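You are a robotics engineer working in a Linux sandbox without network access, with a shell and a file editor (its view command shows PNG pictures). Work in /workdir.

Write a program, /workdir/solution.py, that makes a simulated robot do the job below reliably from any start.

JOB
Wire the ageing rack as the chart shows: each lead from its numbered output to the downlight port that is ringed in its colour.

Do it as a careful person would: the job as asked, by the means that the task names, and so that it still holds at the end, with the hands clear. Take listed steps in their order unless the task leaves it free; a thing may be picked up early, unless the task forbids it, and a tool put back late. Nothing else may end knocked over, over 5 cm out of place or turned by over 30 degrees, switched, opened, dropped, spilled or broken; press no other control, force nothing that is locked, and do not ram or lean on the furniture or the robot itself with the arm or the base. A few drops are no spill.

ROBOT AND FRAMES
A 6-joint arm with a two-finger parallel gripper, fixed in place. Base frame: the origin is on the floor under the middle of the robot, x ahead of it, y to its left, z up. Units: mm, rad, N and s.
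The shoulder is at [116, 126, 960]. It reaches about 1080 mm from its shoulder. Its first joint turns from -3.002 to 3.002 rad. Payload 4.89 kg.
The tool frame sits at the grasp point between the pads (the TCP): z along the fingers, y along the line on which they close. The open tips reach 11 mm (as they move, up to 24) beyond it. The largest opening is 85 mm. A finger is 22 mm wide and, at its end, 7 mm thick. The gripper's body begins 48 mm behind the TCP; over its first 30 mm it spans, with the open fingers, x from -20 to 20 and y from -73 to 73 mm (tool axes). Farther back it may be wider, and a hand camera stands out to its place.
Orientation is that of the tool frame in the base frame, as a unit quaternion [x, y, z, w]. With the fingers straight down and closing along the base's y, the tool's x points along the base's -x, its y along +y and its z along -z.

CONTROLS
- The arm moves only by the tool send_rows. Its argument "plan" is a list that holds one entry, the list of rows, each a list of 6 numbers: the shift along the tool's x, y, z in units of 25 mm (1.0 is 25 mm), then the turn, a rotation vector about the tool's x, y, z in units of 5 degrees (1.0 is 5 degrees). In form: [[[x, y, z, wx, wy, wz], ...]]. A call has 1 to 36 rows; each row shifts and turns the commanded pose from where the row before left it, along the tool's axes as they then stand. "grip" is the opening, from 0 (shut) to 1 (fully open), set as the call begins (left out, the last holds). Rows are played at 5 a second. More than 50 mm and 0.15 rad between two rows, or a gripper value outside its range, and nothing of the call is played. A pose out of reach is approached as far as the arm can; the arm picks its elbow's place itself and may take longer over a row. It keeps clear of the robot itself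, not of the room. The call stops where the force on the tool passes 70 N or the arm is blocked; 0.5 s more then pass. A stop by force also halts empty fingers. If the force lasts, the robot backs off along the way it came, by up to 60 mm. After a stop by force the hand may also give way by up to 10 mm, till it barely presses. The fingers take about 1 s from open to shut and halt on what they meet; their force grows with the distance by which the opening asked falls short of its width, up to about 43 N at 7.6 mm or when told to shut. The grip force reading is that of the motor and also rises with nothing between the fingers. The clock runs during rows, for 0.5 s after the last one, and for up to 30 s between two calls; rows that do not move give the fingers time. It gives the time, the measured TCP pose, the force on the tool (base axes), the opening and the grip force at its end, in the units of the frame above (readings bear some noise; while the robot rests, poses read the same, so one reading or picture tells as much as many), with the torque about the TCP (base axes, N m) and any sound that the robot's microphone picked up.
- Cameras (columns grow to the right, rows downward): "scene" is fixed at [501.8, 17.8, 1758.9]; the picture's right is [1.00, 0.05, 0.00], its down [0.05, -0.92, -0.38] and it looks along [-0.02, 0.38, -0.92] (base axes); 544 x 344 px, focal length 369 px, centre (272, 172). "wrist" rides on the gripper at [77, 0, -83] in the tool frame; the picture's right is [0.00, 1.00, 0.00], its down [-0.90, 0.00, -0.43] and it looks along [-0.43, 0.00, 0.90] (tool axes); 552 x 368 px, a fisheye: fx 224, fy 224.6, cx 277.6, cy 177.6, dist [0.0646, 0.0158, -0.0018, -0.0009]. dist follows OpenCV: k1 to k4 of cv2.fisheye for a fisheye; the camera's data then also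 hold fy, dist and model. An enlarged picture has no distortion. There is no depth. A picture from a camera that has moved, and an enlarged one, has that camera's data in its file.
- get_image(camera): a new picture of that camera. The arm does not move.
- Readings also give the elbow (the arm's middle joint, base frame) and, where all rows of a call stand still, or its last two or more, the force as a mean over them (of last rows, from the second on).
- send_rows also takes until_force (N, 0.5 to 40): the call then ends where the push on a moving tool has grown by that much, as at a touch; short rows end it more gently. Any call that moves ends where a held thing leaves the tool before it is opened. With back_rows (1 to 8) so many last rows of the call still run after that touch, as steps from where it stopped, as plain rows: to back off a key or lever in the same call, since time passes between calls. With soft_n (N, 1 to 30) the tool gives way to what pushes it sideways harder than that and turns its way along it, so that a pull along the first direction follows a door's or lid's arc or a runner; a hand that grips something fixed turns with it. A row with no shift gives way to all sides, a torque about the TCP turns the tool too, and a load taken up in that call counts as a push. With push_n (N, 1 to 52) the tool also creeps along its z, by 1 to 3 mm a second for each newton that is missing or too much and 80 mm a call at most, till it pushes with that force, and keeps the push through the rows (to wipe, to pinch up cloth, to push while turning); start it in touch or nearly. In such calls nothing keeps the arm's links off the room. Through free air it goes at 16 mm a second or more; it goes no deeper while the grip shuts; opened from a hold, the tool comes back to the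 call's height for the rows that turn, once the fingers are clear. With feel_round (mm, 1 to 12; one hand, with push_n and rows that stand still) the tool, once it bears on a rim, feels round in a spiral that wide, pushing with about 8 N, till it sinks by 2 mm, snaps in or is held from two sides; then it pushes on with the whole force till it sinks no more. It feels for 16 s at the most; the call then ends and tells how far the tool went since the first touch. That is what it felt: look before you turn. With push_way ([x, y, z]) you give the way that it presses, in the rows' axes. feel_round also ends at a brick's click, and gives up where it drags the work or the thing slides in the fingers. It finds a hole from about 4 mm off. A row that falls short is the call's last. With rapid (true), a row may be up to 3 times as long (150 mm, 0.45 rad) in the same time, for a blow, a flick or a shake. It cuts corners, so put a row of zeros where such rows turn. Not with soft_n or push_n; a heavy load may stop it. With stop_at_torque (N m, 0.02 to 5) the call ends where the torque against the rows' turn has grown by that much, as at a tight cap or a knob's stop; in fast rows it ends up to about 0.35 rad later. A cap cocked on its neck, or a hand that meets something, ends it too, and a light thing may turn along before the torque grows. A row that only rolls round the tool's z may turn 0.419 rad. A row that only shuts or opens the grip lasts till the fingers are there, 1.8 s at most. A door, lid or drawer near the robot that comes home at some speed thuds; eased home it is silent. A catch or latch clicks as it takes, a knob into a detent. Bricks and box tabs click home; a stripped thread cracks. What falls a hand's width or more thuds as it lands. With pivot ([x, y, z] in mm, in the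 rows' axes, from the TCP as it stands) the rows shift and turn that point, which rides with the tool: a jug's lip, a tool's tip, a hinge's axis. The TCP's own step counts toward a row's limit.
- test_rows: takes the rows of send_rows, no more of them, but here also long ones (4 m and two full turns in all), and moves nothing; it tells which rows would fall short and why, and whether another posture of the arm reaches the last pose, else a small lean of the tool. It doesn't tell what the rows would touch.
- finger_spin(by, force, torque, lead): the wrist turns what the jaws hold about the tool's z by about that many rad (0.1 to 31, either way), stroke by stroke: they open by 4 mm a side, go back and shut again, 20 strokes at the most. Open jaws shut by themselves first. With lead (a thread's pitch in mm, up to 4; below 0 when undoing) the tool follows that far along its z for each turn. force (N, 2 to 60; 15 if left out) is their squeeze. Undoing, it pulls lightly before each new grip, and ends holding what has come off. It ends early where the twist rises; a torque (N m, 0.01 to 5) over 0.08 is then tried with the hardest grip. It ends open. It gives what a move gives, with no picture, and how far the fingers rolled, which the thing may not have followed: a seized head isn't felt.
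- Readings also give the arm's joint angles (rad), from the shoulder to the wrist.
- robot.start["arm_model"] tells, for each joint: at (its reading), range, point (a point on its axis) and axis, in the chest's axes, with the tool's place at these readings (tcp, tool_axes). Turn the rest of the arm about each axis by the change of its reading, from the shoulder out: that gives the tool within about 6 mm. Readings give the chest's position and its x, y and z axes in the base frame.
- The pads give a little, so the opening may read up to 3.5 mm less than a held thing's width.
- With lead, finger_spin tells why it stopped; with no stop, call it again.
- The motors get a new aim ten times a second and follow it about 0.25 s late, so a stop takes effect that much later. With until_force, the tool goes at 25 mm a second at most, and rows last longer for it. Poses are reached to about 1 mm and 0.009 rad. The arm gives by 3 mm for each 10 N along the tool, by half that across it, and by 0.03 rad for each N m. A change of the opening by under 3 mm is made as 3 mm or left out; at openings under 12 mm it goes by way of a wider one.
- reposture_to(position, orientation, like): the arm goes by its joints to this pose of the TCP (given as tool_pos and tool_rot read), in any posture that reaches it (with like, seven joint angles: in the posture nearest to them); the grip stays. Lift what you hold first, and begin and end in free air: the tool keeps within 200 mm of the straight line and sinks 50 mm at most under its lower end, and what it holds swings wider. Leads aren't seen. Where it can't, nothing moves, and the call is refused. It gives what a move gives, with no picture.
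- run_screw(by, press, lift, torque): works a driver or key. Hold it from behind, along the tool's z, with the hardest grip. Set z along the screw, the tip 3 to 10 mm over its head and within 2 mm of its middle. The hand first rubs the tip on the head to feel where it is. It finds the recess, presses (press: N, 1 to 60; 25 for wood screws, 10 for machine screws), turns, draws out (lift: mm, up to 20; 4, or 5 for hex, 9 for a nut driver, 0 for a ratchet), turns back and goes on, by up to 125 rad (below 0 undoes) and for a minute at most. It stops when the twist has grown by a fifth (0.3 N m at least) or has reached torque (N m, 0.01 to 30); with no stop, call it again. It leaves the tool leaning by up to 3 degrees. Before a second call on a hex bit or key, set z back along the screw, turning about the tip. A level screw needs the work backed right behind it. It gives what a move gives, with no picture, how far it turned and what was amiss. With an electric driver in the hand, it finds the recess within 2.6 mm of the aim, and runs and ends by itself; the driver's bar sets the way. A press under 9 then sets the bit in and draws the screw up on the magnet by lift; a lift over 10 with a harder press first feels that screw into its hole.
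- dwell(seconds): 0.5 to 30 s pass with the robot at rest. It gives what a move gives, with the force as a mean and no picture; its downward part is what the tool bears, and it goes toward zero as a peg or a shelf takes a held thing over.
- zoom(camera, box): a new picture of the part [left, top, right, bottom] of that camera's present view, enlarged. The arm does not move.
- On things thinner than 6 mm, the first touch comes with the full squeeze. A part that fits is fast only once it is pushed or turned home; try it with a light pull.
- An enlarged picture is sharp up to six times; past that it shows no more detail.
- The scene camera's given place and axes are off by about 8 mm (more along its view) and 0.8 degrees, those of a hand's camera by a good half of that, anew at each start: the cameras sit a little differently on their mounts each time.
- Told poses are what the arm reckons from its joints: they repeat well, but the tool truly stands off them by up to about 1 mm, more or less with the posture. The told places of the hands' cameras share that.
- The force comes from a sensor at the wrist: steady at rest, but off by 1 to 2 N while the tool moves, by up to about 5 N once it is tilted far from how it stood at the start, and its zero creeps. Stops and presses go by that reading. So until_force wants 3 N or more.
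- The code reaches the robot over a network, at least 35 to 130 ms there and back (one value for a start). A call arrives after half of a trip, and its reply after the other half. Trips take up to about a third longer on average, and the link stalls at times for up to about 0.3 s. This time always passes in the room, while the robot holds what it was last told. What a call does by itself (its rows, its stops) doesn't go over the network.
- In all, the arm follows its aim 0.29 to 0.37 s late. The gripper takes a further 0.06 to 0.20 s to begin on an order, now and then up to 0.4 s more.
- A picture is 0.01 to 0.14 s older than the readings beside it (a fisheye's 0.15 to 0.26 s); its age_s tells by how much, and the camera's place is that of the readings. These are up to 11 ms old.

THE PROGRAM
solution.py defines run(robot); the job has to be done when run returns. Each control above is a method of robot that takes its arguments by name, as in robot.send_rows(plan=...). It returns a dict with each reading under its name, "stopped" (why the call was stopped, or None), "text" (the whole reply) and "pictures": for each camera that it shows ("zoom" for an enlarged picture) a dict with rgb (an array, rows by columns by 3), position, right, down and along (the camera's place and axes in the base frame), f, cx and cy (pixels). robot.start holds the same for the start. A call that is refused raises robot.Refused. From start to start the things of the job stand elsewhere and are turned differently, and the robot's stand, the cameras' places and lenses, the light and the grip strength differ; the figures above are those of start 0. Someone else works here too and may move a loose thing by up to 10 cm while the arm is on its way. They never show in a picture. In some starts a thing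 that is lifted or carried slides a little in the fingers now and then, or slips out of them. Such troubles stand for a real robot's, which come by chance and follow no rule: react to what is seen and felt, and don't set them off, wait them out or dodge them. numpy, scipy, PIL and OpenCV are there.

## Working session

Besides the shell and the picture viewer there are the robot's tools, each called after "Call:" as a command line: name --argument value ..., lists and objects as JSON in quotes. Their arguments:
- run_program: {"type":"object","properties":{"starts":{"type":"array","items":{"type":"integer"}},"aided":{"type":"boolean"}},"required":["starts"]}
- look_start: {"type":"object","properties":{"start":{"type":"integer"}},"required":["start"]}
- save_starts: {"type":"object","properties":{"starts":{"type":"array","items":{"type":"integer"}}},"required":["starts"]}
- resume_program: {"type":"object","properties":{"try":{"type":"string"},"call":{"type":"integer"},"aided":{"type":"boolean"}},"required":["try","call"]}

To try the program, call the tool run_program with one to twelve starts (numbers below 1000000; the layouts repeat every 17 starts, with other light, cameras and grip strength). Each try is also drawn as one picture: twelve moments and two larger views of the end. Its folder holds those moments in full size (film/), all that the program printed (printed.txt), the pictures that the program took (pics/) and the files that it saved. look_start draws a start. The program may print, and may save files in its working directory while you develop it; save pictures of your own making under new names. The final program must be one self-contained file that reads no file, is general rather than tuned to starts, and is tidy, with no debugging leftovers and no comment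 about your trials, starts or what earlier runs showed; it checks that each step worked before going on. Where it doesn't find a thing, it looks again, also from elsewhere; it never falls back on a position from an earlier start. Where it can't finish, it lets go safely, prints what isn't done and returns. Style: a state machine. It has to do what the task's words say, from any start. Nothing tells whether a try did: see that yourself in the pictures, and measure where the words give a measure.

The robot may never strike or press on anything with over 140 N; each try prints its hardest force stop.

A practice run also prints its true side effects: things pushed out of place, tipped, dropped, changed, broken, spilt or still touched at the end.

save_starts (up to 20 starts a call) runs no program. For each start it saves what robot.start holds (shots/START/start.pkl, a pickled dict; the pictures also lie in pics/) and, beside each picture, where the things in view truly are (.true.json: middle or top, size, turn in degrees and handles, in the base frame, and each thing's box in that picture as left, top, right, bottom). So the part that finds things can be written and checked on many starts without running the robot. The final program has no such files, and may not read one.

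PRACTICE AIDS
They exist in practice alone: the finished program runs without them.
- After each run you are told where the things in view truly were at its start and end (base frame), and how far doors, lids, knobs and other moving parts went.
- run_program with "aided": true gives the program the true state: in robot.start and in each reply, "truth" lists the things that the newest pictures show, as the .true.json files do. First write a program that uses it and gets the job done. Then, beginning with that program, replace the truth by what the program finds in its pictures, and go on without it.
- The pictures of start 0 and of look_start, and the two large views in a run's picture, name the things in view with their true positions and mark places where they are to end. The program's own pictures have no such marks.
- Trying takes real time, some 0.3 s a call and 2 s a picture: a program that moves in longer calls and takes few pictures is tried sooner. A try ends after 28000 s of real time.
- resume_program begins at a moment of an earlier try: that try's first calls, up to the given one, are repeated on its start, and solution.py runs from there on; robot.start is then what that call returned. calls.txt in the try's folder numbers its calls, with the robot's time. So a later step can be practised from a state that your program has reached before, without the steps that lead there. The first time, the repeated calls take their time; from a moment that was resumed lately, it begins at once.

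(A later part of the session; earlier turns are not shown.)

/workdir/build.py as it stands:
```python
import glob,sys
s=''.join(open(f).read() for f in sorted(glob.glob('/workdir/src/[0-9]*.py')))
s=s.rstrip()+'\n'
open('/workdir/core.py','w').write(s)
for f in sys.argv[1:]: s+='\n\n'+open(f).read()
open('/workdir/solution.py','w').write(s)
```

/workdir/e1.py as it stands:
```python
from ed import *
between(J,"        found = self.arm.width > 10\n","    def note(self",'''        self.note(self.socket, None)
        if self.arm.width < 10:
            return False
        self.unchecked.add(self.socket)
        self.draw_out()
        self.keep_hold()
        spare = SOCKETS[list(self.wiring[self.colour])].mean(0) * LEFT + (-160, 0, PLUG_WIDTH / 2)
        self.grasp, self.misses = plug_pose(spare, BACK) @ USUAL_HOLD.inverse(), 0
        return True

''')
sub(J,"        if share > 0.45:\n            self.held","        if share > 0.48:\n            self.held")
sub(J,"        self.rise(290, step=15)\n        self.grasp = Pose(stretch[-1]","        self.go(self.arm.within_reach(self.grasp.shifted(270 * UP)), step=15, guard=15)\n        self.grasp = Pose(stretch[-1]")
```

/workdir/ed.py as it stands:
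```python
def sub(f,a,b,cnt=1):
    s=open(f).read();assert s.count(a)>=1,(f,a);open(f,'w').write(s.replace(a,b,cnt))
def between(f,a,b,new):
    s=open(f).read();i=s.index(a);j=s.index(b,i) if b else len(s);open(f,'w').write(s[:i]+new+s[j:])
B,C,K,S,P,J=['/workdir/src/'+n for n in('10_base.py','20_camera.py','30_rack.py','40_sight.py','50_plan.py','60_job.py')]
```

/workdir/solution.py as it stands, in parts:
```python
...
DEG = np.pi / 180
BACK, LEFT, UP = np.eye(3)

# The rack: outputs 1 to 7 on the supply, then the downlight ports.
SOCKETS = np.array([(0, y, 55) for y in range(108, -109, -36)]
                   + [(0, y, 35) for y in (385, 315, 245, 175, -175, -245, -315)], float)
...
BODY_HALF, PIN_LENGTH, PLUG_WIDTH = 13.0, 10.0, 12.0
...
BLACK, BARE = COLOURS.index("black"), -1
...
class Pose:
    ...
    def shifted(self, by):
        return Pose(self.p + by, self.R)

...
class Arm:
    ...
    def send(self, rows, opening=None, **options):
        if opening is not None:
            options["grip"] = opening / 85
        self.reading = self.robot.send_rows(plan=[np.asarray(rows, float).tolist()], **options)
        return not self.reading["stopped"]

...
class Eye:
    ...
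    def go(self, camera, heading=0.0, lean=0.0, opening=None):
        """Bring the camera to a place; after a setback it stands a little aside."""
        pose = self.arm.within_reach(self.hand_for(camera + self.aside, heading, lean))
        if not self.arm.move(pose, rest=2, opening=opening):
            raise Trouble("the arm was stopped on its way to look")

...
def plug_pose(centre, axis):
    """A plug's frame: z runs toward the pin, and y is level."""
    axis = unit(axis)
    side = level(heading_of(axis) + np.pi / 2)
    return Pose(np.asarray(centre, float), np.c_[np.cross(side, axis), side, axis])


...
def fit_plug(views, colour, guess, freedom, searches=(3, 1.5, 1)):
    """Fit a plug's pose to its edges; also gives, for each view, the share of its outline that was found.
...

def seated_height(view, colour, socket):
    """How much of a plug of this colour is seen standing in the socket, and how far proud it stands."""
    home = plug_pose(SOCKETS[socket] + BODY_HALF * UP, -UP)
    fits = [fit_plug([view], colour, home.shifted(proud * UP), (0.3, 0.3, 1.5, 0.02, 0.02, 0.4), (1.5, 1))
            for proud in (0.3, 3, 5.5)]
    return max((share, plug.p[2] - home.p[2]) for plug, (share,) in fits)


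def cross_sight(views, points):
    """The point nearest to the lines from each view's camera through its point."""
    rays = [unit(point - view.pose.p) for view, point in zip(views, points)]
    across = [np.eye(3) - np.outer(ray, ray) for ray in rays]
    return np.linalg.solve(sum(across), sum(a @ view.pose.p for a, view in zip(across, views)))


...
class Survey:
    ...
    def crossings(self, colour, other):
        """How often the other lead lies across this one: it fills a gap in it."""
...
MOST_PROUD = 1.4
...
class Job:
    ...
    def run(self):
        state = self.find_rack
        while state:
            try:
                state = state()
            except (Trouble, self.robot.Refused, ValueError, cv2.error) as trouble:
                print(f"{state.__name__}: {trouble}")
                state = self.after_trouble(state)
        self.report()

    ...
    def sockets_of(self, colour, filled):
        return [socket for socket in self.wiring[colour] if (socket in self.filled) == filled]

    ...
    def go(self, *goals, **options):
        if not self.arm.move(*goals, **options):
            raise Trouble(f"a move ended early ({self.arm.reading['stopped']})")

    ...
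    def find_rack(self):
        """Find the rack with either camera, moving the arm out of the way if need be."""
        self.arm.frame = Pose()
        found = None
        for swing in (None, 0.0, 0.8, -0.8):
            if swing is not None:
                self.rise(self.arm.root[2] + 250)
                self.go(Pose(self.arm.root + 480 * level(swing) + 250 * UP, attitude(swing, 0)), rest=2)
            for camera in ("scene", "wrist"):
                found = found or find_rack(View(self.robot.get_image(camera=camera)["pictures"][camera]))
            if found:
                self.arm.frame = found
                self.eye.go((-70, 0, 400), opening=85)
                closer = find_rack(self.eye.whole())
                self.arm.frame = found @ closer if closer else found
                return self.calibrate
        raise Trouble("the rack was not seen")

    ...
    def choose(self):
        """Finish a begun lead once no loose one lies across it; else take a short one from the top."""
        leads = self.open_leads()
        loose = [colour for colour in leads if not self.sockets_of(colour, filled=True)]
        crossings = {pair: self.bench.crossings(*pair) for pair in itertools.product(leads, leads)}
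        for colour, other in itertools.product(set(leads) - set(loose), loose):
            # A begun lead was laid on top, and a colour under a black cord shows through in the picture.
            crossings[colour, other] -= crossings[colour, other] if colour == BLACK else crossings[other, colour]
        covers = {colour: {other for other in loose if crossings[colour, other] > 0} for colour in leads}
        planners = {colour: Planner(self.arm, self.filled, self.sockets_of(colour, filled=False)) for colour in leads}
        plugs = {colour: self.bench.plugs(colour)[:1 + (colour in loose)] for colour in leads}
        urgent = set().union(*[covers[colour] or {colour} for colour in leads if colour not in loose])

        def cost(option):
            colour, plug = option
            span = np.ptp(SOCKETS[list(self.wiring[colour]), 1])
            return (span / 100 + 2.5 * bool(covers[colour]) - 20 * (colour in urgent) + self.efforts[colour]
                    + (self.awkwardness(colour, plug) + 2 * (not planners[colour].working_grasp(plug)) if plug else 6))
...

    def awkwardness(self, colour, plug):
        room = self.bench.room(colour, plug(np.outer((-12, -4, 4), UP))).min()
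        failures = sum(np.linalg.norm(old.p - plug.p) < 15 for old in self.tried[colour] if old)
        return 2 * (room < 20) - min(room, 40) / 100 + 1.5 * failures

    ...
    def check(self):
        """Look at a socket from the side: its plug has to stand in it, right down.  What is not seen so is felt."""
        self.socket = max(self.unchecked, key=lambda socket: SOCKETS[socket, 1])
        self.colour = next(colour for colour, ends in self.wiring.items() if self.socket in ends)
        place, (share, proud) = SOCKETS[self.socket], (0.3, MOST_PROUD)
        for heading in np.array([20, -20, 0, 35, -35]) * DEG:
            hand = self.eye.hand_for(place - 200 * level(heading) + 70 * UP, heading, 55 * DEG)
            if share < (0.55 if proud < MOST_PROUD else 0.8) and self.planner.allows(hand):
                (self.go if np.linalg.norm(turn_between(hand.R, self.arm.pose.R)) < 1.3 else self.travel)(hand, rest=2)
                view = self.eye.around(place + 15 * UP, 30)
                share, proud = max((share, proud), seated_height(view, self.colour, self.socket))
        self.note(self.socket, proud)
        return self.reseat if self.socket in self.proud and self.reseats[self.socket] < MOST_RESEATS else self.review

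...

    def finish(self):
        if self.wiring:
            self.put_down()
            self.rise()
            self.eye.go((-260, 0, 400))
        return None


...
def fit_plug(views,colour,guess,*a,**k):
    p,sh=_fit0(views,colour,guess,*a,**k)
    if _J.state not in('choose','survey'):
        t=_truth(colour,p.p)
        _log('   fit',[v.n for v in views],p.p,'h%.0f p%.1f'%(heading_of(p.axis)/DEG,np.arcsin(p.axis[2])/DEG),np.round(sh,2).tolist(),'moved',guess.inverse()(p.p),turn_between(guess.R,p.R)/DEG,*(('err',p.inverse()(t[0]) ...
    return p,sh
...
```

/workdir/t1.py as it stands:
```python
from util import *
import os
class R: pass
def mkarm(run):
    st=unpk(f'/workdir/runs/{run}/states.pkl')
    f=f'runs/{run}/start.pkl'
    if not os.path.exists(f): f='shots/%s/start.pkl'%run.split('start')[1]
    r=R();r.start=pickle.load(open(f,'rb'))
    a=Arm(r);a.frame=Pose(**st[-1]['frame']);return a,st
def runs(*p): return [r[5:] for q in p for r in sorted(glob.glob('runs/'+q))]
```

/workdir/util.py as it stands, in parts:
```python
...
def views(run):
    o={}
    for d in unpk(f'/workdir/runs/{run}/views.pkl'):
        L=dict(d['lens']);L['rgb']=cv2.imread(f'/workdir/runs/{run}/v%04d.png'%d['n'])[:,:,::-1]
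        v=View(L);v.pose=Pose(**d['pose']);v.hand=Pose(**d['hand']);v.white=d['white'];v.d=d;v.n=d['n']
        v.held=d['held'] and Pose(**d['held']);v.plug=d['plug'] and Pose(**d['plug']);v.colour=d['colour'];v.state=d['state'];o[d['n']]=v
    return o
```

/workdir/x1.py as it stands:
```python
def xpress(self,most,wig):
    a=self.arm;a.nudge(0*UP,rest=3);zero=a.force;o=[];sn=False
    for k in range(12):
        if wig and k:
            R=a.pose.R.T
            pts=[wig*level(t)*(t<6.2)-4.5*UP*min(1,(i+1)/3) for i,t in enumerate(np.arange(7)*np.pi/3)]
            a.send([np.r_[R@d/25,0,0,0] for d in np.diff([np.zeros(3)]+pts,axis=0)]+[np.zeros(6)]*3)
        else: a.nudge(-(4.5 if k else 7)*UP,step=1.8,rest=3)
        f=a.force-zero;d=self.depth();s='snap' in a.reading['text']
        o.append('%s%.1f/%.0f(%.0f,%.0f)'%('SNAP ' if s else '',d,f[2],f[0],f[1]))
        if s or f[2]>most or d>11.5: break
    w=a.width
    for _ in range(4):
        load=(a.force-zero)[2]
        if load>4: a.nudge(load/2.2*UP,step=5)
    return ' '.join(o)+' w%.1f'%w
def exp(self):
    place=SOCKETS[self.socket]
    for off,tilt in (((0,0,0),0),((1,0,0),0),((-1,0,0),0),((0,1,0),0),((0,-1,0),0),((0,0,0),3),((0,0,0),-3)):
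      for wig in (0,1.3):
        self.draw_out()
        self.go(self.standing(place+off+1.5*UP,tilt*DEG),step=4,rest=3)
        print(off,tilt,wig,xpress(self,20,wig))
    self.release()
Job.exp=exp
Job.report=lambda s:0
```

```bash
cd /workdir && ls runs/018_start345 | grep -v '^v0' ; ls runs/018_start345/film | head -20; ls runs/018_start345/pics | tail -4; tail -3 runs/018_start345/calls.txt | cut -c1-200; grep -rhi -m1 "mean" runs/00[1-3]*/printed.txt | head -3 | cut -c1-400; grep -n "mean" base.py exp1.py x1.py e1.py 2>/dev/null | grep -i force | head
```

```text
calls.txt
film
film.png
log.txt
pics
printed.txt
solution.py
start.pkl
states.pkl
views.pkl
00_0s.png
01_32s.png
02_86s.png
03_136s.png
04_240s.png
05_359s.png
06_567s.png
07_784s.png
08_983s.png
09_1152s.png
10_1429s.png
11_1599s.png
828_zoom.json
828_zoom.png
830_zoom.json
830_zoom.png
771 1594.8 s send_rows
772 1596.1 s send_rows
773 1599.0 s send_rows
go [ 480.  400. 1000.] err [ 0.4 -0.2 -0.4] [-0.04  0.11  0.19] 3.6 [480.4, 399.8, 999.6] [-0.377, 0.926, 0.0, -0.001] F [-0.1, -0.3, 0.2] [0.06, -0.02, 0.0] w 85.3 0.1 [0.527, 0.229, 0.0, 1.686, 1.913, 1.571, -0.246] None ['mean force: [-0.09, 0.5, 0.36]']
```

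```bash
cd /workdir && cat > e2.py <<'E'
from ed import *
between(S,'def seated_height(','def cross_sight(','''def seated_height(view, colour, socket, trust):
    """How much of a plug of this colour is seen standing in the socket, and how far proud it stands.

    A cord before its foot can make a plug look proud; the trust favours the fit that begins right down.
    """
    home = plug_pose(SOCKETS[socket] + BODY_HALF * UP, -UP)
    fits = [fit_plug([view], colour, home.shifted(proud * UP), (0.3, 0.3, 1.5, 0.02, 0.02, 0.4), (1.5, 1))
            for proud in (0.3, 3, 5.5)]
    plug, (share,) = max(fits, key=lambda fit: fit[1][0] + trust * (fit is fits[0]))
    return share, plug.p[2] - home.p[2]


''')
sub(J,'''seated_height(view, self.colour, self.socket))''','''seated_height(view, self.colour, self.socket, trust))''')
sub(J,'''        place, (share, proud) = SOCKETS[self.socket], (0.3, MOST_PROUD)
''','''        place, share, proud = SOCKETS[self.socket], 0.3, MOST_PROUD
        trust = 0.08 if self.inspected and self.socket in self.filled - set(self.proud) else 0.0
''')
between(J,'''        crossings = {pair:''','''        planners = {colour''','''        covers = {colour: {other for other in loose if self.lies_across(other, colour)} for colour in leads}
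''')
sub(J,'''    def awkwardness(''','''    def lies_across(self, other, colour):
        """Whether the other lead covers this one.  A begun lead was laid on top, so there it takes more proof."""
        if not self.sockets_of(colour, filled=True):
            return self.bench.crossings(colour, other) > 0
        return colour != BLACK and self.bench.crossings(colour, other) > self.bench.crossings(other, colour)

    def awkwardness(''')
sub(J,'''            self.eye.go((-260, 0, 400))''','''            self.eye.go((-130, 0, 420), opening=85)''')
sub(J,'''    def finish(self):
''','''    def finish(self):
        """Let go of anything that is held, and stand clear above the bench."""
''')
sub(J,'''print(f"{state.__name__}: {trouble}")''','''print(f"Setback in {state.__name__}: {trouble}")''')
# one name for the widest opening
sub(B,'''# The rack: outputs''','''WIDE_OPEN = 85.0

# The rack: outputs''')
sub(B,'''BACK, LEFT, UP = np.eye(3)

WIDE''','''BACK, LEFT, UP = np.eye(3)
WIDE''')
sub(B,'opening / 85','opening / WIDE_OPEN')
sub(J,'opening=85','opening=WIDE_OPEN',9)
E
python e2.py && python build.py && awk 'length>120{print FILENAME": "FNR}' solution.py; python -m pyflakes solution.py 2>&1 | head; python - <<'E'
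import ast,re,collections
s=open('/workdir/solution.py').read();t=ast.parse(s)
words=collections.Counter(re.findall(r'[A-Za-z_]\w*',s))
for n in ast.walk(t):
    if isinstance(n,(ast.FunctionDef,ast.ClassDef)) and words[n.name]<2: print('unused',n.name)
    if isinstance(n,ast.FunctionDef):
        loads={x.id for x in ast.walk(n) if isinstance(x,ast.Name) and isinstance(x.ctx,ast.Load)}
        for a in n.args.args:
            if a.arg not in loads and a.arg!='self': print('arg',n.name,a.arg)
        for x in ast.walk(n):
            if isinstance(x,ast.Name) and isinstance(x.ctx,ast.Store) and x.id not in loads and x.id!='_': print('var',n.name,x.id)
    if isinstance(n,ast.Name) and n.id.isupper() and words[n.id]<2: print('const',n.id)
at=collections.defaultdict(set)
for n in ast.walk(t):
    if isinstance(n,ast.Attribute): at[n.attr].add(type(n.ctx).__name__)
print([k for k,v in at.items() if v=={'Store'}])
E
grep -n -i -E "start [0-9]|trial|debug|open\(|pickle|truth" solution.py; wc solution.py
```

```text
python3.13: No module named pyflakes
unused __matmul__
unused __call__
[]
 1487  8478 72333 solution.py
```

```bash
cd /workdir && python - <<'E'
from t1 import *
for run,ns in (('018_start344',(566,568)),('018_start345',(682,684)),('018_start341',(525,)),('018_start347',(549,))):
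    V=views(run)
    for n in ns:
        v=V[n];print(run,n,[np.round(seated_height(v,v.d['colour'],v.d['socket'],t),2) for t in (0,0.08)])
E
```

```text
018_start344 566 [array([0.78, 3.4 ]), array([ 0.72, -0.27])]
018_start344 568 [array([0.75, 3.49]), array([ 0.73, -0.26])]
018_start345 682 [array([0.64, 2.29]), array([ 0.63, -0.6 ])]
018_start345 684 [array([0.64, 2.63]), array([ 0.62, -0.69])]
018_start341 525 [array([0.74, 1.73]), array([0.74, 1.73])]
018_start347 549 [array([0.83, 3.21]), array([0.83, 3.21])]
```

Call:
run_program --starts '[521,522,523,524,525,526,527,528,529,530,531,532]'

```text
start 521: the program ran to its end; ended at 1238 s after 574 calls; force stops 0; side effects: none; picture: runs/019_start521/film.png
truly, at the start (base frame, mm): red lead middle [404.0, 494.0, 743.0]; red plug middle [448.0, 607.0, 746.0], turned -33.0 degrees; red plug middle [491.0, 578.0, 746.0], turned -33.0 degrees; yellow lead middle [279.0, 645.0, 743.0]; yellow plug middle [335.0, 753.0, 746.0], turned -40.0 degrees; yellow plug middle [375.0, 720.0, 746.0], turned -40.0 degrees; blue lead middle [534.0, 397.0, 743.0]; blue plug middle [603.0, 497.0, 746.0], turned -47.0 degrees; blue plug middle [639.0, 459.0, 746.0], turned -47.0 degrees; green lead middle [437.0, 425.0, 743.0]; green plug middle [504.0, 527.0, 746.0], turned -46.0 degrees; green plug middle [540.0, 490.0, 746.0], turned -46.0 degrees; black lead middle [599.0, 234.0, 743.0]; black plug middle [664.0, 337.0, 746.0], turned -45.0 degrees; black plug middle [701.0, 300.0, 746.0], turned -44.0 degrees; orange lead middle [683.0, 271.0, 743.0]
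truly, at the end (base frame, mm): red lead middle [546.0, 727.0, 828.0]; red plug middle [620.0, 603.0, 808.0], turned -61.0 degrees; red plug middle [424.0, 799.0, 788.0], turned 135.0 degrees; yellow lead middle [565.0, 640.0, 813.0]; yellow plug middle [474.0, 750.0, 788.0], turned 131.0 degrees; yellow plug middle [671.0, 552.0, 808.0], turned 135.0 degrees; blue lead middle [614.0, 640.0, 826.0]; blue plug middle [523.0, 700.0, 788.0], turned 126.0 degrees; blue plug middle [645.0, 578.0, 808.0], turned 139.0 degrees; green lead middle [693.0, 594.0, 873.0]; green plug middle [747.0, 476.0, 808.0], turned 140.0 degrees; green plug middle [572.0, 651.0, 788.0], turned 119.0 degrees; black lead middle [777.0, 513.0, 834.0]; black plug middle [696.0, 527.0, 808.0], turned -162.0 degrees; black plug middle [820.0, 403.0, 788.0], turned 135.0 degrees; orange lead middle [834.0, 441.0, 803.0]

start 522: the program ran to its end; ended at 1573 s after 755 calls; force stops 0; side effects: none; picture: runs/019_start522/film.png
truly, at the start (base frame, mm): red lead middle [332.0, 470.0, 743.0]; red plug middle [381.0, 581.0, 746.0], turned -36.0 degrees; red plug middle [423.0, 550.0, 746.0], turned -36.0 degrees; yellow lead middle [274.0, 564.0, 743.0]; yellow plug middle [320.0, 676.0, 746.0], turned -35.0 degrees; yellow plug middle [363.0, 646.0, 746.0], turned -35.0 degrees; blue lead middle [425.0, 316.0, 744.0]; blue plug middle [525.0, 381.0, 746.0], turned -67.0 degrees; blue plug middle [546.0, 336.0, 746.0], turned -69.0 degrees; green lead middle [396.0, 385.0, 744.0]; green plug middle [452.0, 494.0, 746.0], turned -39.0 degrees; green plug middle [492.0, 459.0, 746.0], turned -41.0 degrees; black lead middle [695.0, 134.0, 743.0]; black plug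 middle [736.0, 249.0, 746.0], turned -32.0 degrees; black plug middle [780.0, 221.0, 746.0], turned -32.0 degrees; orange lead middle [505.0, 245.0, 743.0]
truly, at the end (base frame, mm): red lead middle [470.0, 644.0, 822.0]; red plug middle [353.0, 729.0, 788.0], turned 134.0 degrees; red plug middle [549.0, 533.0, 808.0], turned 48.0 degrees; yellow lead middle [497.0, 572.0, 812.0]; yellow plug middle [403.0, 679.0, 788.0], turned 133.0 degrees; yellow plug middle [600.0, 482.0, 808.0], turned 136.0 degrees; blue lead middle [557.0, 608.0, 814.0]; blue plug middle [452.0, 629.0, 788.0], turned 129.0 degrees; blue plug middle [575.0, 507.0, 808.0], turned 135.0 degrees; green lead middle [602.0, 523.0, 835.0]; green plug middle [502.0, 580.0, 788.0], turned -178.0 degrees; green plug middle [676.0, 404.0, 811.0], turned 135.0 degrees; black lead middle [730.0, 406.0, 838.0]; black plug middle [626.0, 456.0, 808.0], turned 105.0 degrees; black plug middle [749.0, 332.0, 788.0], turned 114.0 degrees; orange lead middle [796.0, 377.0, 816.0]
Not done: the green lead is not home in output 6.

start 523: the program ran to its end; ended at 1260 s after 598 calls; force stops 0; side effects: none; picture: runs/019_start523/film.png
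truly, at the start (base frame, mm): red lead middle [267.0, 571.0, 743.0]; red plug middle [276.0, 693.0, 746.0], turned -17.0 degrees; red plug middle [326.0, 677.0, 746.0], turned -17.0 degrees; yellow lead middle [57.0, 690.0, 743.0]; yellow plug middle [161.0, 753.0, 746.0], turned -71.0 degrees; yellow plug middle [178.0, 704.0, 746.0], turned -71.0 degrees; blue lead middle [393.0, 350.0, 743.0]; blue plug middle [408.0, 471.0, 746.0], turned -19.0 degrees; blue plug middle [457.0, 454.0, 746.0], turned -19.0 degrees; green lead middle [337.0, 469.0, 743.0]; green plug middle [349.0, 590.0, 746.0], turned -18.0 degrees; green plug middle [398.0, 574.0, 746.0], turned -18.0 degrees; black lead middle [513.0, 279.0, 745.0]; black plug middle [619.0, 337.0, 746.0], turned -74.0 degrees; black plug middle [634.0, 287.0, 746.0], turned -73.0 degrees; orange lead middle [521.0, 276.0, 744.0]
truly, at the end (base frame, mm): red lead middle [352.0, 721.0, 812.0]; red plug middle [443.0, 639.0, 808.0], turned 126.0 degrees; red plug middle [247.0, 834.0, 788.0], turned 44.0 degrees; yellow lead middle [409.0, 711.0, 833.0]; yellow plug middle [297.0, 785.0, 788.0], turned 160.0 degrees; yellow plug middle [494.0, 588.0, 808.0], turned 145.0 degrees; blue lead middle [421.0, 727.0, 828.0]; blue plug middle [346.0, 735.0, 788.0], turned -135.0 degrees; blue plug middle [469.0, 613.0, 809.0], turned 147.0 degrees; green lead middle [528.0, 637.0, 836.0]; green plug middle [571.0, 511.0, 808.0], turned 135.0 degrees; green plug middle [396.0, 686.0, 788.0], turned 132.0 degrees; black lead middle [605.0, 493.0, 825.0]; black plug middle [520.0, 562.0, 808.0], turned 120.0 degrees; black plug middle [643.0, 438.0, 788.0], turned 133.0 degrees; orange lead middle [632.0, 419.0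, 807.0]

start 524: the program ran to its end; ended at 1331 s after 625 calls; force stops 0; side effects: none; picture: runs/019_start524/film.png
truly, at the start (base frame, mm): red lead middle [282.0, 415.0, 743.0]; red plug middle [317.0, 531.0, 746.0], turned -29.0 degrees; red plug middle [363.0, 506.0, 746.0], turned -29.0 degrees; yellow lead middle [141.0, 601.0, 743.0]; yellow plug middle [212.0, 699.0, 746.0], turned -48.0 degrees; yellow plug middle [247.0, 661.0, 746.0], turned -48.0 degrees; blue lead middle [399.0, 353.0, 743.0]; blue plug middle [469.0, 452.0, 746.0], turned -47.0 degrees; blue plug middle [504.0, 414.0, 746.0], turned -47.0 degrees; green lead middle [350.0, 461.0, 747.0]; green plug middle [423.0, 553.0, 746.0], turned -48.0 degrees; green plug middle [458.0, 514.0, 746.0], turned -48.0 degrees; black lead middle [558.0, 270.0, 743.0]; black plug middle [638.0, 361.0, 746.0], turned -54.0 degrees; black plug middle [669.0, 319.0, 746.0], turned -54.0 degrees; orange lead middle [481.0, 348.0, 743.0]
truly, at the end (base frame, mm): red lead middle [383.0, 708.0, 819.0]; red plug middle [283.0, 799.0, 788.0], turned 134.0 degrees; red plug middle [479.0, 603.0, 808.0], turned 144.0 degrees; yellow lead middle [428.0, 648.0, 824.0]; yellow plug middle [332.0, 750.0, 788.0], turned 159.0 degrees; yellow plug middle [530.0, 552.0, 808.0], turned 141.0 degrees; blue lead middle [486.0, 684.0, 814.0]; blue plug middle [504.0, 578.0, 808.0], turned 143.0 degrees; blue plug middle [382.0, 700.0, 788.0], turned 42.0 degrees; green lead middle [519.0, 552.0, 820.0]; green plug middle [432.0, 651.0, 788.0], turned 130.0 degrees; green plug middle [606.0, 476.0, 808.0], turned -28.0 degrees; black lead middle [638.0, 514.0, 837.0]; black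 plug middle [555.0, 527.0, 808.0], turned -153.0 degrees; black plug middle [679.0, 403.0, 788.0], turned 135.0 degrees; orange lead middle [719.0, 425.0, 818.0]

start 525: the program ran to its end; ended at 1221 s after 574 calls; force stops 0; side effects: none; picture: runs/019_start525/film.png
truly, at the start (base frame, mm): red lead middle [288.0, 654.0, 743.0]; red plug middle [344.0, 762.0, 746.0], turned -40.0 degrees; red plug middle [384.0, 728.0, 746.0], turned -40.0 degrees; yellow lead middle [221.0, 710.0, 743.0]; yellow plug middle [272.0, 820.0, 746.0], turned -37.0 degrees; yellow plug middle [314.0, 789.0, 746.0], turned -37.0 degrees; blue lead middle [442.0, 443.0, 745.0]; blue plug middle [475.0, 562.0, 746.0], turned -25.0 degrees; blue plug middle [517.0, 536.0, 746.0], turned -24.0 degrees; green lead middle [357.0, 595.0, 743.0]; green plug middle [433.0, 690.0, 746.0], turned -51.0 degrees; green plug middle [466.0, 650.0, 746.0], turned -51.0 degrees; black lead middle [534.0, 310.0, 743.0]; black plug middle [615.0, 401.0, 746.0], turned -54.0 degrees; black plug middle [645.0, 359.0, 746.0], turned -54.0 degrees; orange lead middle [467.0, 422.0, 743.0]
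truly, at the end (base frame, mm): red lead middle [424.0, 796.0, 814.0]; red plug middle [318.0, 905.0, 788.0], turned -162.0 degrees; red plug middle [514.0, 709.0, 808.0], turned 126.0 degrees; yellow lead middle [499.0, 792.0, 845.0]; yellow plug middle [565.0, 658.0, 808.0], turned 144.0 degrees; yellow plug middle [368.0, 856.0, 788.0], turned 50.0 degrees; blue lead middle [508.0, 751.0, 824.0]; blue plug middle [417.0, 806.0, 788.0], turned 134.0 degrees; blue plug middle [540.0, 684.0, 808.0], turned 145.0 degrees; green lead middle [570.0, 706.0, 834.0]; green plug middle [467.0, 757.0, 788.0], turned -165.0 degrees; green plug middle [641.0, 582.0, 808.0], turned 139.0 degrees; black lead middle [691.0, 574.0, 838.0]; black plug middle [590.0, 633.0, 808.0], turned 118.0 degrees; black plug middle [714.0, 509.0, 788.0], turned 111.0 degrees; orange lead middle [739.0, 544.0, 829.0]

start 526: the program ran to its end; ended at 1213 s after 578 calls; force stops 0; side effects: none; picture: runs/019_start526/film.png
truly, at the start (base frame, mm): red lead middle [299.0, 456.0, 743.0]; red plug middle [353.0, 567.0, 746.0], turned -37.0 degrees; red plug middle [392.0, 532.0, 746.0], turned -40.0 degrees; yellow lead middle [184.0, 671.0, 743.0]; yellow plug middle [229.0, 784.0, 746.0], turned -34.0 degrees; yellow plug middle [272.0, 755.0, 746.0], turned -34.0 degrees; blue lead middle [455.0, 422.0, 743.0]; blue plug middle [517.0, 527.0, 746.0], turned -43.0 degrees; blue plug middle [555.0, 491.0, 746.0], turned -43.0 degrees; green lead middle [382.0, 498.0, 743.0]; green plug middle [424.0, 611.0, 746.0], turned -33.0 degrees; green plug middle [468.0, 584.0, 746.0], turned -33.0 degrees; black lead middle [614.0, 215.0, 743.0]; black plug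 middle [631.0, 335.0, 746.0], turned -20.0 degrees; black plug middle [680.0, 317.0, 746.0], turned -20.0 degrees; orange lead middle [505.0, 339.0, 743.0]
truly, at the end (base frame, mm): red lead middle [435.0, 755.0, 829.0]; red plug middle [514.0, 639.0, 808.0], turned 148.0 degrees; red plug middle [319.0, 835.0, 788.0], turned -42.0 degrees; yellow lead middle [491.0, 715.0, 835.0]; yellow plug middle [368.0, 785.0, 789.0], turned 143.0 degrees; yellow plug middle [565.0, 588.0, 808.0], turned 141.0 degrees; blue lead middle [523.0, 715.0, 823.0]; blue plug middle [540.0, 613.0, 808.0], turned 144.0 degrees; blue plug middle [418.0, 736.0, 788.0], turned -46.0 degrees; green lead middle [571.0, 633.0, 836.0]; green plug middle [467.0, 686.0, 788.0], turned -167.0 degrees; green plug middle [641.0, 511.0, 808.0], turned 135.0 degrees; black lead middle [708.0, 543.0, 837.0]; black plug middle [715.0, 438.0, 788.0], turned 159.0 degrees; black plug middle [591.0, 562.0, 809.0], turned 114.0 degrees; orange lead middle [740.0, 477.0, 827.0]

start 527: the program ran to its end; ended at 1167 s after 565 calls; force stops 0; side effects: none; picture: runs/019_start527/film.png
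truly, at the start (base frame, mm): red lead middle [319.0, 495.0, 743.0]; red plug middle [384.0, 597.0, 746.0], turned -45.0 degrees; red plug middle [421.0, 561.0, 746.0], turned -45.0 degrees; yellow lead middle [318.0, 593.0, 743.0]; yellow plug middle [392.0, 683.0, 746.0], turned -43.0 degrees; yellow plug middle [430.0, 647.0, 746.0], turned -43.0 degrees; blue lead middle [433.0, 367.0, 743.0]; blue plug middle [500.0, 468.0, 746.0], turned -46.0 degrees; blue plug middle [536.0, 431.0, 746.0], turned -46.0 degrees; green lead middle [462.0, 469.0, 743.0]; green plug middle [535.0, 533.0, 746.0], turned -29.0 degrees; green plug middle [579.0, 506.0, 746.0], turned -29.0 degrees; black lead middle [600.0, 235.0, 743.0]; black plug middle [692.0, 314.0, 746.0], turned -61.0 degrees; black plug middle [716.0, 269.0, 746.0], turned -61.0 degrees; orange lead middle [520.0, 327.0, 743.0]
truly, at the end (base frame, mm): red lead middle [481.0, 732.0, 832.0]; red plug middle [549.0, 603.0, 808.0], turned -45.0 degrees; red plug middle [354.0, 799.0, 788.0], turned 134.0 degrees; yellow lead middle [495.0, 645.0, 864.0]; yellow plug middle [403.0, 750.0, 788.0], turned -51.0 degrees; yellow plug middle [600.0, 552.0, 808.0], turned 139.0 degrees; blue lead middle [559.0, 679.0, 816.0]; blue plug middle [575.0, 578.0, 808.0], turned -105.0 degrees; blue plug middle [453.0, 700.0, 788.0], turned 129.0 degrees; green lead middle [603.0, 555.0, 827.0]; green plug middle [502.0, 651.0, 788.0], turned 126.0 degrees; green plug middle [677.0, 476.0, 808.0], turned 136.0 degrees; black lead middle [727.0, 509.0, 825.0]; black plug middle [750.0, 403.0, 788.0], turned -70.0 degrees; black plug middle [626.0, 527.0, 808.0], turned 112.0 degrees; orange lead middle [747.0,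 439.0, 816.0]

start 528: the program ran to its end; ended at 1735 s after 840 calls; force stops 0; side effects: none; picture: runs/019_start528/film.png
truly, at the start (base frame, mm): red lead middle [553.0, 327.0, 743.0]; red plug middle [674.0, 321.0, 746.0], turned -105.0 degrees; red plug middle [660.0, 271.0, 746.0], turned -105.0 degrees; yellow lead middle [597.0, 473.0, 743.0]; yellow plug middle [718.0, 472.0, 746.0], turned -103.0 degrees; yellow plug middle [707.0, 421.0, 746.0], turned -103.0 degrees; blue lead middle [620.0, 40.0, 743.0]; blue plug middle [727.0, 96.0, 746.0], turned -75.0 degrees; blue plug middle [741.0, 46.0, 746.0], turned -75.0 degrees; green lead middle [631.0, 238.0, 743.0]; green plug middle [755.0, 245.0, 746.0], turned -104.0 degrees; green plug middle [743.0, 195.0, 746.0], turned -104.0 degrees; black lead middle [599.0, -114.0, 743.0]; black plug middle [718.0, -93.0, 746.0], turned -91.0 degrees; black plug middle [717.0, -145.0, 746.0], turned -93.0 degrees; orange lead middle [565.0, -47.0, 744.0]
truly, at the end (base frame, mm): red lead middle [792.0, 289.0, 822.0]; red plug middle [815.0, 188.0, 809.0], turned 79.0 degrees; red plug middle [815.0, 464.0, 789.0], turned 148.0 degrees; yellow lead middle [802.0, 264.0, 806.0]; yellow plug middle [815.0, 395.0, 788.0], turned 114.0 degrees; yellow plug middle [739.0, 161.0, 747.0], turned 35.0 degrees; blue lead middle [860.0, 235.0, 804.0]; blue plug middle [815.0, 153.0, 809.0], turned -76.0 degrees; blue plug middle [815.0, 325.0, 788.0], turned 91.0 degrees; green lead middle [875.0, 136.0, 835.0]; green plug middle [815.0, 8.0, 809.0], turned 93.0 degrees; green plug middle [815.0, 255.0, 788.0], turned 52.0 degrees; black lead middle [885.0, -18.0, 828.0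]; black plug middle [815.0, -95.0, 788.0], turned 97.0 degrees; black plug middle [815.0, 80.0, 809.0], turned 76.0 degrees; orange lead middle [858.0, -110.0, 819.0]
Not done: the yellow lead is not home in output 3.

start 529: the program ran to its end; ended at 1449 s after 666 calls; force stops 0; side effects: none; picture: runs/019_start529/film.png
truly, at the start (base frame, mm): red lead middle [273.0, 600.0, 744.0]; red plug middle [323.0, 711.0, 746.0], turned -38.0 degrees; red plug middle [367.0, 678.0, 746.0], turned -38.0 degrees; yellow lead middle [303.0, 680.0, 743.0]; yellow plug middle [378.0, 778.0, 746.0], turned -49.0 degrees; yellow plug middle [408.0, 735.0, 746.0], turned -47.0 degrees; blue lead middle [400.0, 493.0, 743.0]; blue plug middle [492.0, 573.0, 746.0], turned -62.0 degrees; blue plug middle [516.0, 527.0, 746.0], turned -62.0 degrees; green lead middle [381.0, 565.0, 743.0]; green plug middle [455.0, 660.0, 746.0], turned -49.0 degrees; green plug middle [490.0, 622.0, 746.0], turned -50.0 degrees; black lead middle [573.0, 288.0, 744.0]; black plug middle [611.0, 405.0, 746.0], turned -28.0 degrees; black plug middle [635.0, 387.0, 746.0], turned -21.0 degrees; orange lead middle [475.0, 441.0, 743.0]
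truly, at the end (base frame, mm): red lead middle [424.0, 796.0, 815.0]; red plug middle [318.0, 905.0, 788.0], turned 163.0 degrees; red plug middle [514.0, 709.0, 808.0], turned 125.0 degrees; yellow lead middle [477.0, 782.0, 843.0]; yellow plug middle [368.0, 856.0, 789.0], turned -157.0 degrees; yellow plug middle [565.0, 658.0, 808.0], turned 144.0 degrees; blue lead middle [528.0, 787.0, 807.0]; blue plug middle [539.0, 684.0, 808.0], turned 121.0 degrees; blue plug middle [417.0, 806.0, 788.0], turned 135.0 degrees; green lead middle [582.0, 689.0, 835.0]; green plug middle [467.0, 757.0, 788.0], turned 132.0 degrees; green plug middle [641.0, 582.0, 808.0], turned 73.0 degrees; black lead middle [700.0, 607.0, 858.0]; black plug middle [591.0, 633.0, 808.0], turned 120.0 degrees; black plug middle [714.0, 509.0, 788.0], turned 44.0 degrees; orange lead middle [757.0, 546.0, 828.0]

start 530: the program ran to its end; ended at 1253 s after 595 calls; force stops 0; side effects: none; picture: runs/019_start530/film.png
truly, at the start (base frame, mm): red lead middle [253.0, 465.0, 743.0]; red plug middle [326.0, 561.0, 746.0], turned -47.0 degrees; red plug middle [361.0, 524.0, 746.0], turned -52.0 degrees; yellow lead middle [175.0, 503.0, 743.0]; yellow plug middle [220.0, 627.0, 746.0], turned -25.0 degrees; yellow plug middle [252.0, 580.0, 746.0], turned -28.0 degrees; blue lead middle [482.0, 318.0, 743.0]; blue plug middle [516.0, 435.0, 746.0], turned -28.0 degrees; blue plug middle [561.0, 410.0, 746.0], turned -28.0 degrees; green lead middle [372.0, 460.0, 743.0]; green plug middle [477.0, 523.0, 746.0], turned -71.0 degrees; green plug middle [493.0, 474.0, 746.0], turned -71.0 degrees; black lead middle [478.0, 164.0, 742.0]; black plug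 middle [574.0, 239.0, 746.0], turned -65.0 degrees; black plug middle [597.0, 192.0, 746.0], turned -65.0 degrees; orange lead middle [595.0, 199.0, 746.0]
truly, at the end (base frame, mm): red lead middle [436.0, 683.0, 823.0]; red plug middle [318.0, 764.0, 788.0], turned 135.0 degrees; red plug middle [514.0, 568.0, 808.0], turned 119.0 degrees; yellow lead middle [466.0, 616.0, 825.0]; yellow plug middle [368.0, 714.0, 788.0], turned -174.0 degrees; yellow plug middle [565.0, 517.0, 808.0], turned 136.0 degrees; blue lead middle [526.0, 644.0, 816.0]; blue plug middle [540.0, 542.0, 808.0], turned -128.0 degrees; blue plug middle [417.0, 665.0, 788.0], turned 128.0 degrees; green lead middle [545.0, 517.0, 811.0]; green plug middle [467.0, 615.0, 788.0], turned 124.0 degrees; green plug middle [641.0, 441.0, 809.0], turned 65.0 degrees; black lead middle [678.0, 425.0, 828.0]; black plug middle [591.0, 492.0, 808.0], turned 111.0 degrees; black plug middle [714.0, 368.0, 788.0], turned 132.0 degrees; orange lead middle [746.0, 384.0, 822.0]

start 531: the program ran to its end; ended at 1220 s after 594 calls; force stops 0; side effects: none; picture: runs/019_start531/film.png
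truly, at the start (base frame, mm): red lead middle [432.0, 585.0, 743.0]; red plug middle [499.0, 687.0, 746.0], turned -47.0 degrees; red plug middle [535.0, 650.0, 746.0], turned -46.0 degrees; yellow lead middle [370.0, 545.0, 744.0]; yellow plug middle [369.0, 667.0, 746.0], turned -12.0 degrees; yellow plug middle [420.0, 655.0, 746.0], turned -14.0 degrees; blue lead middle [555.0, 445.0, 745.0]; blue plug middle [662.0, 496.0, 746.0], turned -78.0 degrees; blue plug middle [679.0, 442.0, 746.0], turned -78.0 degrees; green lead middle [584.0, 474.0, 743.0]; green plug middle [593.0, 598.0, 746.0], turned -18.0 degrees; green plug middle [643.0, 577.0, 746.0], turned -15.0 degrees; black lead middle [742.0, 201.0, 743.0]; black plug middle [748.0, 323.0, 746.0], turned -16.0 degrees; black plug middle [798.0, 309.0, 746.0], turned -16.0 degrees; orange lead middle [686.0, 328.0, 743.0]
truly, at the end (base frame, mm): red lead middle [588.0, 766.0, 835.0]; red plug middle [656.0, 639.0, 808.0], turned 142.0 degrees; red plug middle [460.0, 835.0, 788.0], turned 18.0 degrees; yellow lead middle [628.0, 711.0, 845.0]; yellow plug middle [509.0, 785.0, 788.0], turned 129.0 degrees; yellow plug middle [707.0, 588.0, 808.0], turned 135.0 degrees; blue lead middle [657.0, 706.0, 808.0]; blue plug middle [681.0, 613.0, 808.0], turned -67.0 degrees; blue plug middle [559.0, 736.0, 788.0], turned 126.0 degrees; green lead middle [716.0, 634.0, 834.0]; green plug middle [608.0, 686.0, 788.0], turned -171.0 degrees; green plug middle [783.0, 511.0, 808.0], turned 136.0 degrees; black lead middle [839.0, 544.0, 829.0]; black plug middle [856.0, 438.0, 788.0], turned -106.0 degrees; black plug middle [732.0, 562.0, 808.0], turned 108.0 degrees; orange lead middle [899.0,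 486.0, 811.0]

start 532: the program ran to its end; ended at 1326 s after 618 calls; force stops 0; side effects: none; picture: runs/019_start532/film.png
truly, at the start (base frame, mm): red lead middle [451.0, 546.0, 743.0]; red plug middle [447.0, 668.0, 746.0], turned -11.0 degrees; red plug middle [498.0, 658.0, 746.0], turned -11.0 degrees; yellow lead middle [229.0, 653.0, 743.0]; yellow plug middle [306.0, 746.0, 746.0], turned -52.0 degrees; yellow plug middle [338.0, 705.0, 746.0], turned -52.0 degrees; blue lead middle [510.0, 439.0, 743.0]; blue plug middle [598.0, 522.0, 746.0], turned -57.0 degrees; blue plug middle [626.0, 478.0, 746.0], turned -58.0 degrees; green lead middle [437.0, 373.0, 744.0]; green plug middle [485.0, 487.0, 747.0], turned -34.0 degrees; green plug middle [533.0, 448.0, 746.0], turned -38.0 degrees; black lead middle [634.0, 277.0, 743.0]; black plug middle [733.0, 344.0, 746.0], turned -62.0 degrees; black plug middle [754.0, 301.0, 746.0], turned -73.0 degrees; orange lead middle [553.0, 318.0, 743.0]
truly, at the end (base frame, mm): red lead middle [509.0, 762.0, 827.0]; red plug middle [584.0, 639.0, 808.0], turned -42.0 degrees; red plug middle [389.0, 835.0, 788.0], turned 135.0 degrees; yellow lead middle [571.0, 721.0, 833.0]; yellow plug middle [635.0, 588.0, 808.0], turned 138.0 degrees; yellow plug middle [438.0, 785.0, 788.0], turned 69.0 degrees; blue lead middle [585.0, 719.0, 841.0]; blue plug middle [487.0, 736.0, 788.0], turned -166.0 degrees; blue plug middle [610.0, 613.0, 808.0], turned 140.0 degrees; green lead middle [652.0, 635.0, 833.0]; green plug middle [712.0, 511.0, 808.0], turned -45.0 degrees; green plug middle [537.0, 686.0, 788.0], turned 97.0 degrees; black lead middle [757.0, 501.0, 836.0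]; black plug middle [661.0, 563.0, 808.0], turned 110.0 degrees; black plug middle [785.0, 439.0, 788.0], turned 130.0 degrees; orange lead middle [827.0, 474.0, 828.0]
```

```bash
cd /workdir && cp -r src src_019 && cp solution.py solution_019.py; for r in runs/019_*; do echo "$r: $(grep -v -E '^(truly|start)' $r/printed.txt | uniq -c | cut -c5-110 | tr '\n' '|')"; done; ls runs/019_start522/pics | wc -l; ls runs/019_start522/pics | grep png | tail -70 | tr '\n' ' '; ls runs/019_start528/pics | grep png | wc -l
```

```text
runs/019_start521: 
runs/019_start522:   1 Not done: the green lead is not home in output 6.|
runs/019_start523: 
runs/019_start524: 
runs/019_start525: 
runs/019_start526: 
runs/019_start527: 
runs/019_start528:   1 Not done: the yellow lead is not home in output 3.|
runs/019_start529: 
runs/019_start530: 
runs/019_start531: 
runs/019_start532: 
292
362_zoom.png 364_zoom.png 366_zoom.png 368_zoom.png 379_zoom.png 395_zoom.png 398_zoom.png 400_zoom.png 402_zoom.png 404_zoom.png 406_zoom.png 408_zoom.png 414_zoom.png 434_zoom.png 437_zoom.png 439_zoom.png 442_zoom.png 444_zoom.png 446_zoom.png 448_zoom.png 460_zoom.png 475_zoom.png 478_zoom.png 480_zoom.png 482_zoom.png 485_zoom.png 487_zoom.png 489_zoom.png 495_zoom.png 512_zoom.png 515_zoom.png 517_zoom.png 519_zoom.png 521_zoom.png 523_zoom.png 525_zoom.png 535_zoom.png 564_zoom.png 575_zoom.png 602_zoom.png 613_zoom.png 644_zoom.png 655_zoom.png 675_zoom.png 686_zoom.png 706_zoom.png 717_zoom.png 747_zoom.png 750_zoom.png 752_zoom.png 754_zoom.png 756_zoom.png 758_zoom.png 760_zoom.png 766_zoom.png 783_zoom.png 785_zoom.png 787_zoom.png 789_zoom.png 791_zoom.png 793_zoom.png 795_zoom.png 797_zoom.png 799_zoom.png 801_zoom.png 803_zoom.png 805_zoom.png 807_zoom.png 809_zoom.png 811_zoom.png 162
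```

View /workdir/runs/019_start528/film.png

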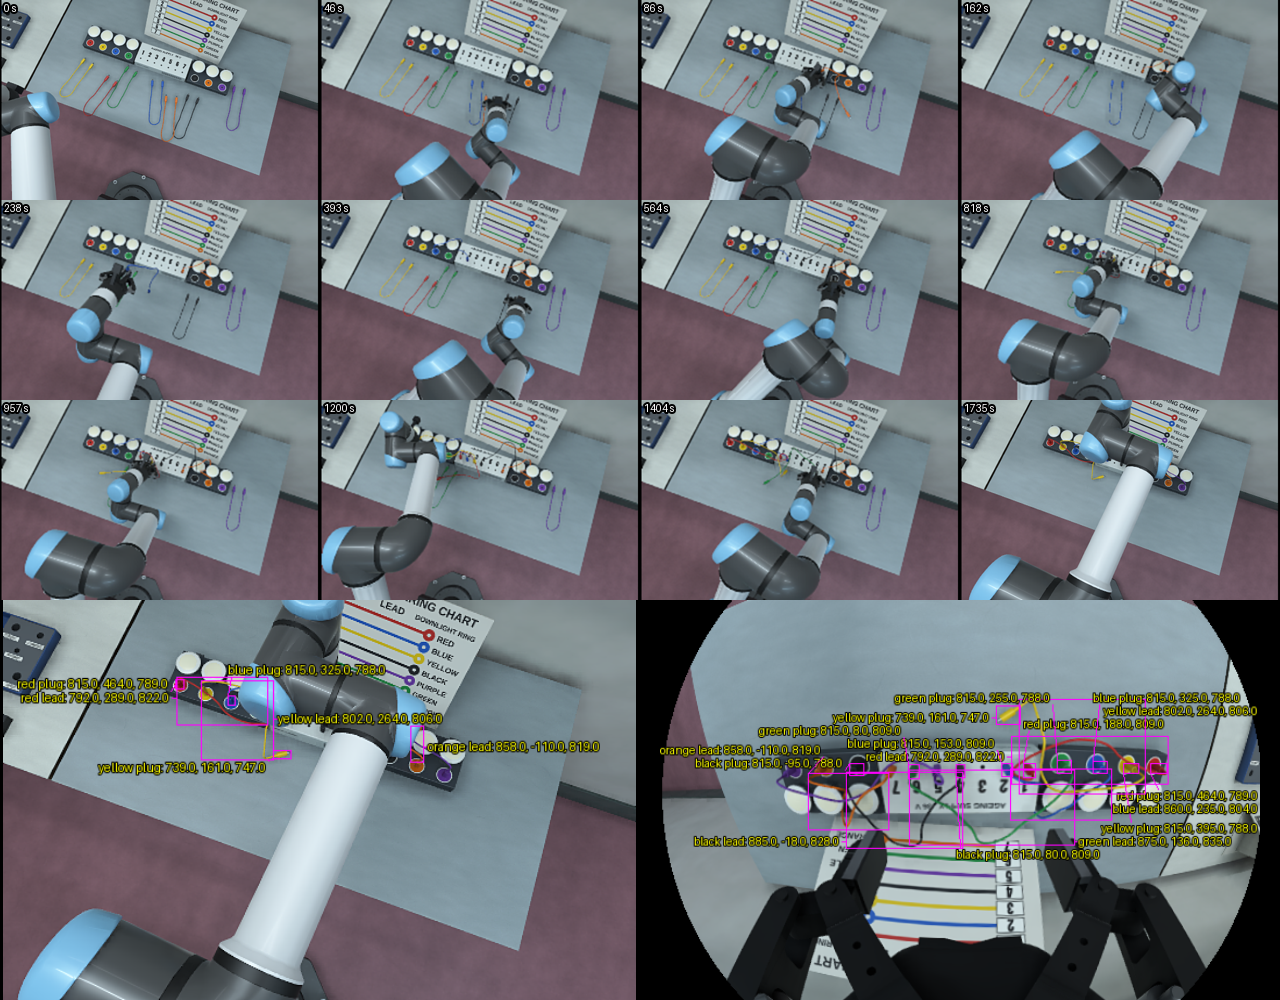

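```bash
cd /workdir && cat runs/019_start528/printed.txt | head; python build.py dbg.py; cat tile.py | head -20; cat show.py
```

```text
Not done: the yellow lead is not home in output 3.
import sys,cv2,numpy as np
def tile(ims,out,cols=3,w=552,names=None):
    o=[]
    for k,i in enumerate(ims):
        i=cv2.resize(i,(w,int(i.shape[0]*w/i.shape[1])),interpolation=cv2.INTER_CUBIC if w>i.shape[1] else cv2.INTER_AREA)
        if names: cv2.putText(i,names[k],(4,14),0,0.5,(0,255,255),1)
        o.append(i)
    rows=[]
    for k in range(0,len(o),cols):
        r=o[k:k+cols];h=max(i.shape[0] for i in r)
        r=[np.pad(i,((0,h-i.shape[0]),(0,0),(0,0))) for i in r]
        while len(r)<cols: r.append(r[0]*0)
        rows.append(np.hstack(r))
    cv2.imwrite(out,np.vstack(rows))
if __name__=='__main__':
    fs=sys.argv[3:]
    tile([cv2.imread(f) for f in fs],'/workdir/pics/t.png',int(sys.argv[1]),int(sys.argv[2]),[f.split('/')[-1] for f in fs])
import sys,cv2,glob
from tile import tile
ims=[];names=[];run=None
for a in sys.argv[3:]:
    if 'start' in a: run=a;ns=[int(f[-8:-4]) for f in glob.glob(f'/workdir/runs/{run}/v[0-9]*.png')];continue
    n=min(ns,key=lambda k:abs(k-int(a)))
    ims.append(cv2.imread(f'/workdir/runs/{run}/v%04d.png'%n));names.append(run[4:]+' %d'%n)
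tile(ims,'/workdir/pics/t.png',int(sys.argv[1]),int(sys.argv[2]),names)
```

Call:
run_program --starts '[522,528]' --aided true

```text
start 522: the program ran to its end; ended at 1272 s after 604 calls; force stops 0; side effects: none; picture: runs/020_start522/film.png
truly, at the start (base frame, mm): red lead middle [332.0, 470.0, 743.0]; red plug middle [381.0, 581.0, 746.0], turned -36.0 degrees; red plug middle [423.0, 550.0, 746.0], turned -36.0 degrees; yellow lead middle [274.0, 564.0, 743.0]; yellow plug middle [320.0, 676.0, 746.0], turned -35.0 degrees; yellow plug middle [363.0, 646.0, 746.0], turned -35.0 degrees; blue lead middle [425.0, 316.0, 744.0]; blue plug middle [525.0, 381.0, 746.0], turned -67.0 degrees; blue plug middle [546.0, 336.0, 746.0], turned -69.0 degrees; green lead middle [396.0, 385.0, 744.0]; green plug middle [452.0, 494.0, 746.0], turned -39.0 degrees; green plug middle [492.0, 459.0, 746.0], turned -41.0 degrees; black lead middle [695.0, 134.0, 743.0]; black plug middle [736.0, 249.0, 746.0], turned -32.0 degrees; black plug middle [780.0, 221.0, 746.0], turned -32.0 degrees; orange lead middle [505.0, 245.0, 743.0]
truly, at the end (base frame, mm): red lead middle [474.0, 643.0, 820.0]; red plug middle [353.0, 728.0, 788.0], turned 135.0 degrees; red plug middle [549.0, 533.0, 808.0], turned -14.0 degrees; yellow lead middle [497.0, 572.0, 812.0]; yellow plug middle [403.0, 679.0, 788.0], turned 137.0 degrees; yellow plug middle [600.0, 482.0, 808.0], turned 136.0 degrees; blue lead middle [562.0, 612.0, 815.0]; blue plug middle [575.0, 507.0, 808.0], turned 135.0 degrees; blue plug middle [452.0, 630.0, 788.0], turned 8.0 degrees; green lead middle [620.0, 533.0, 860.0]; green plug middle [502.0, 580.0, 788.0], turned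 -85.0 degrees; green plug middle [677.0, 406.0, 808.0], turned -44.0 degrees; black lead middle [723.0, 411.0, 824.0]; black plug middle [626.0, 456.0, 808.0], turned 108.0 degrees; black plug middle [749.0, 333.0, 788.0], turned 134.0 degrees; orange lead middle [793.0, 378.0, 810.0]
filled 14 sim 1272 real 1823 cpu 45

start 528: the program ran to its end; ended at 1315 s after 624 calls; force stops 0; side effects: none; picture: runs/020_start528/film.png
truly, at the start (base frame, mm): red lead middle [553.0, 327.0, 743.0]; red plug middle [674.0, 321.0, 746.0], turned -105.0 degrees; red plug middle [660.0, 271.0, 746.0], turned -105.0 degrees; yellow lead middle [597.0, 473.0, 743.0]; yellow plug middle [718.0, 472.0, 746.0], turned -103.0 degrees; yellow plug middle [707.0, 421.0, 746.0], turned -103.0 degrees; blue lead middle [620.0, 40.0, 743.0]; blue plug middle [727.0, 96.0, 746.0], turned -75.0 degrees; blue plug middle [741.0, 46.0, 746.0], turned -75.0 degrees; green lead middle [631.0, 238.0, 743.0]; green plug middle [755.0, 245.0, 746.0], turned -104.0 degrees; green plug middle [743.0, 195.0, 746.0], turned -104.0 degrees; black lead middle [599.0, -114.0, 743.0]; black plug middle [718.0, -93.0, 746.0], turned -91.0 degrees; black plug middle [717.0, -145.0, 746.0], turned -93.0 degrees; orange lead middle [565.0, -47.0, 744.0]
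truly, at the end (base frame, mm): red lead middle [799.0, 300.0, 808.0]; red plug middle [814.0, 188.0, 809.0], turned 80.0 degrees; red plug middle [815.0, 464.0, 789.0], turned -63.0 degrees; yellow lead middle [864.0, 255.0, 834.0]; yellow plug middle [815.0, 116.0, 809.0], turned 98.0 degrees; yellow plug middle [816.0, 395.0, 789.0], turned 1.0 degrees; blue lead middle [865.0, 236.0, 809.0]; blue plug middle [815.0, 153.0, 809.0], turned -105.0 degrees; blue plug middle [815.0, 325.0, 789.0], turned 90.0 degrees; green lead middle [864.0, 130.0, 830.0]; green plug middle [815.0, 8.0, 809.0], turned 94.0 degrees; green plug middle [816.0, 255.0, 789.0], turned -88.0 degrees; black lead middle [886.0, -17.0, 833.0]; black plug middle [815.0, -95.0, 789.0], turned 91.0 degrees; black plug middle [815.0, 80.0, 808.0], turned 75.0 degrees; orange lead middle [875.0, -103.0, 821.0]
filled 14 sim 1316 real 1774 cpu 53
```

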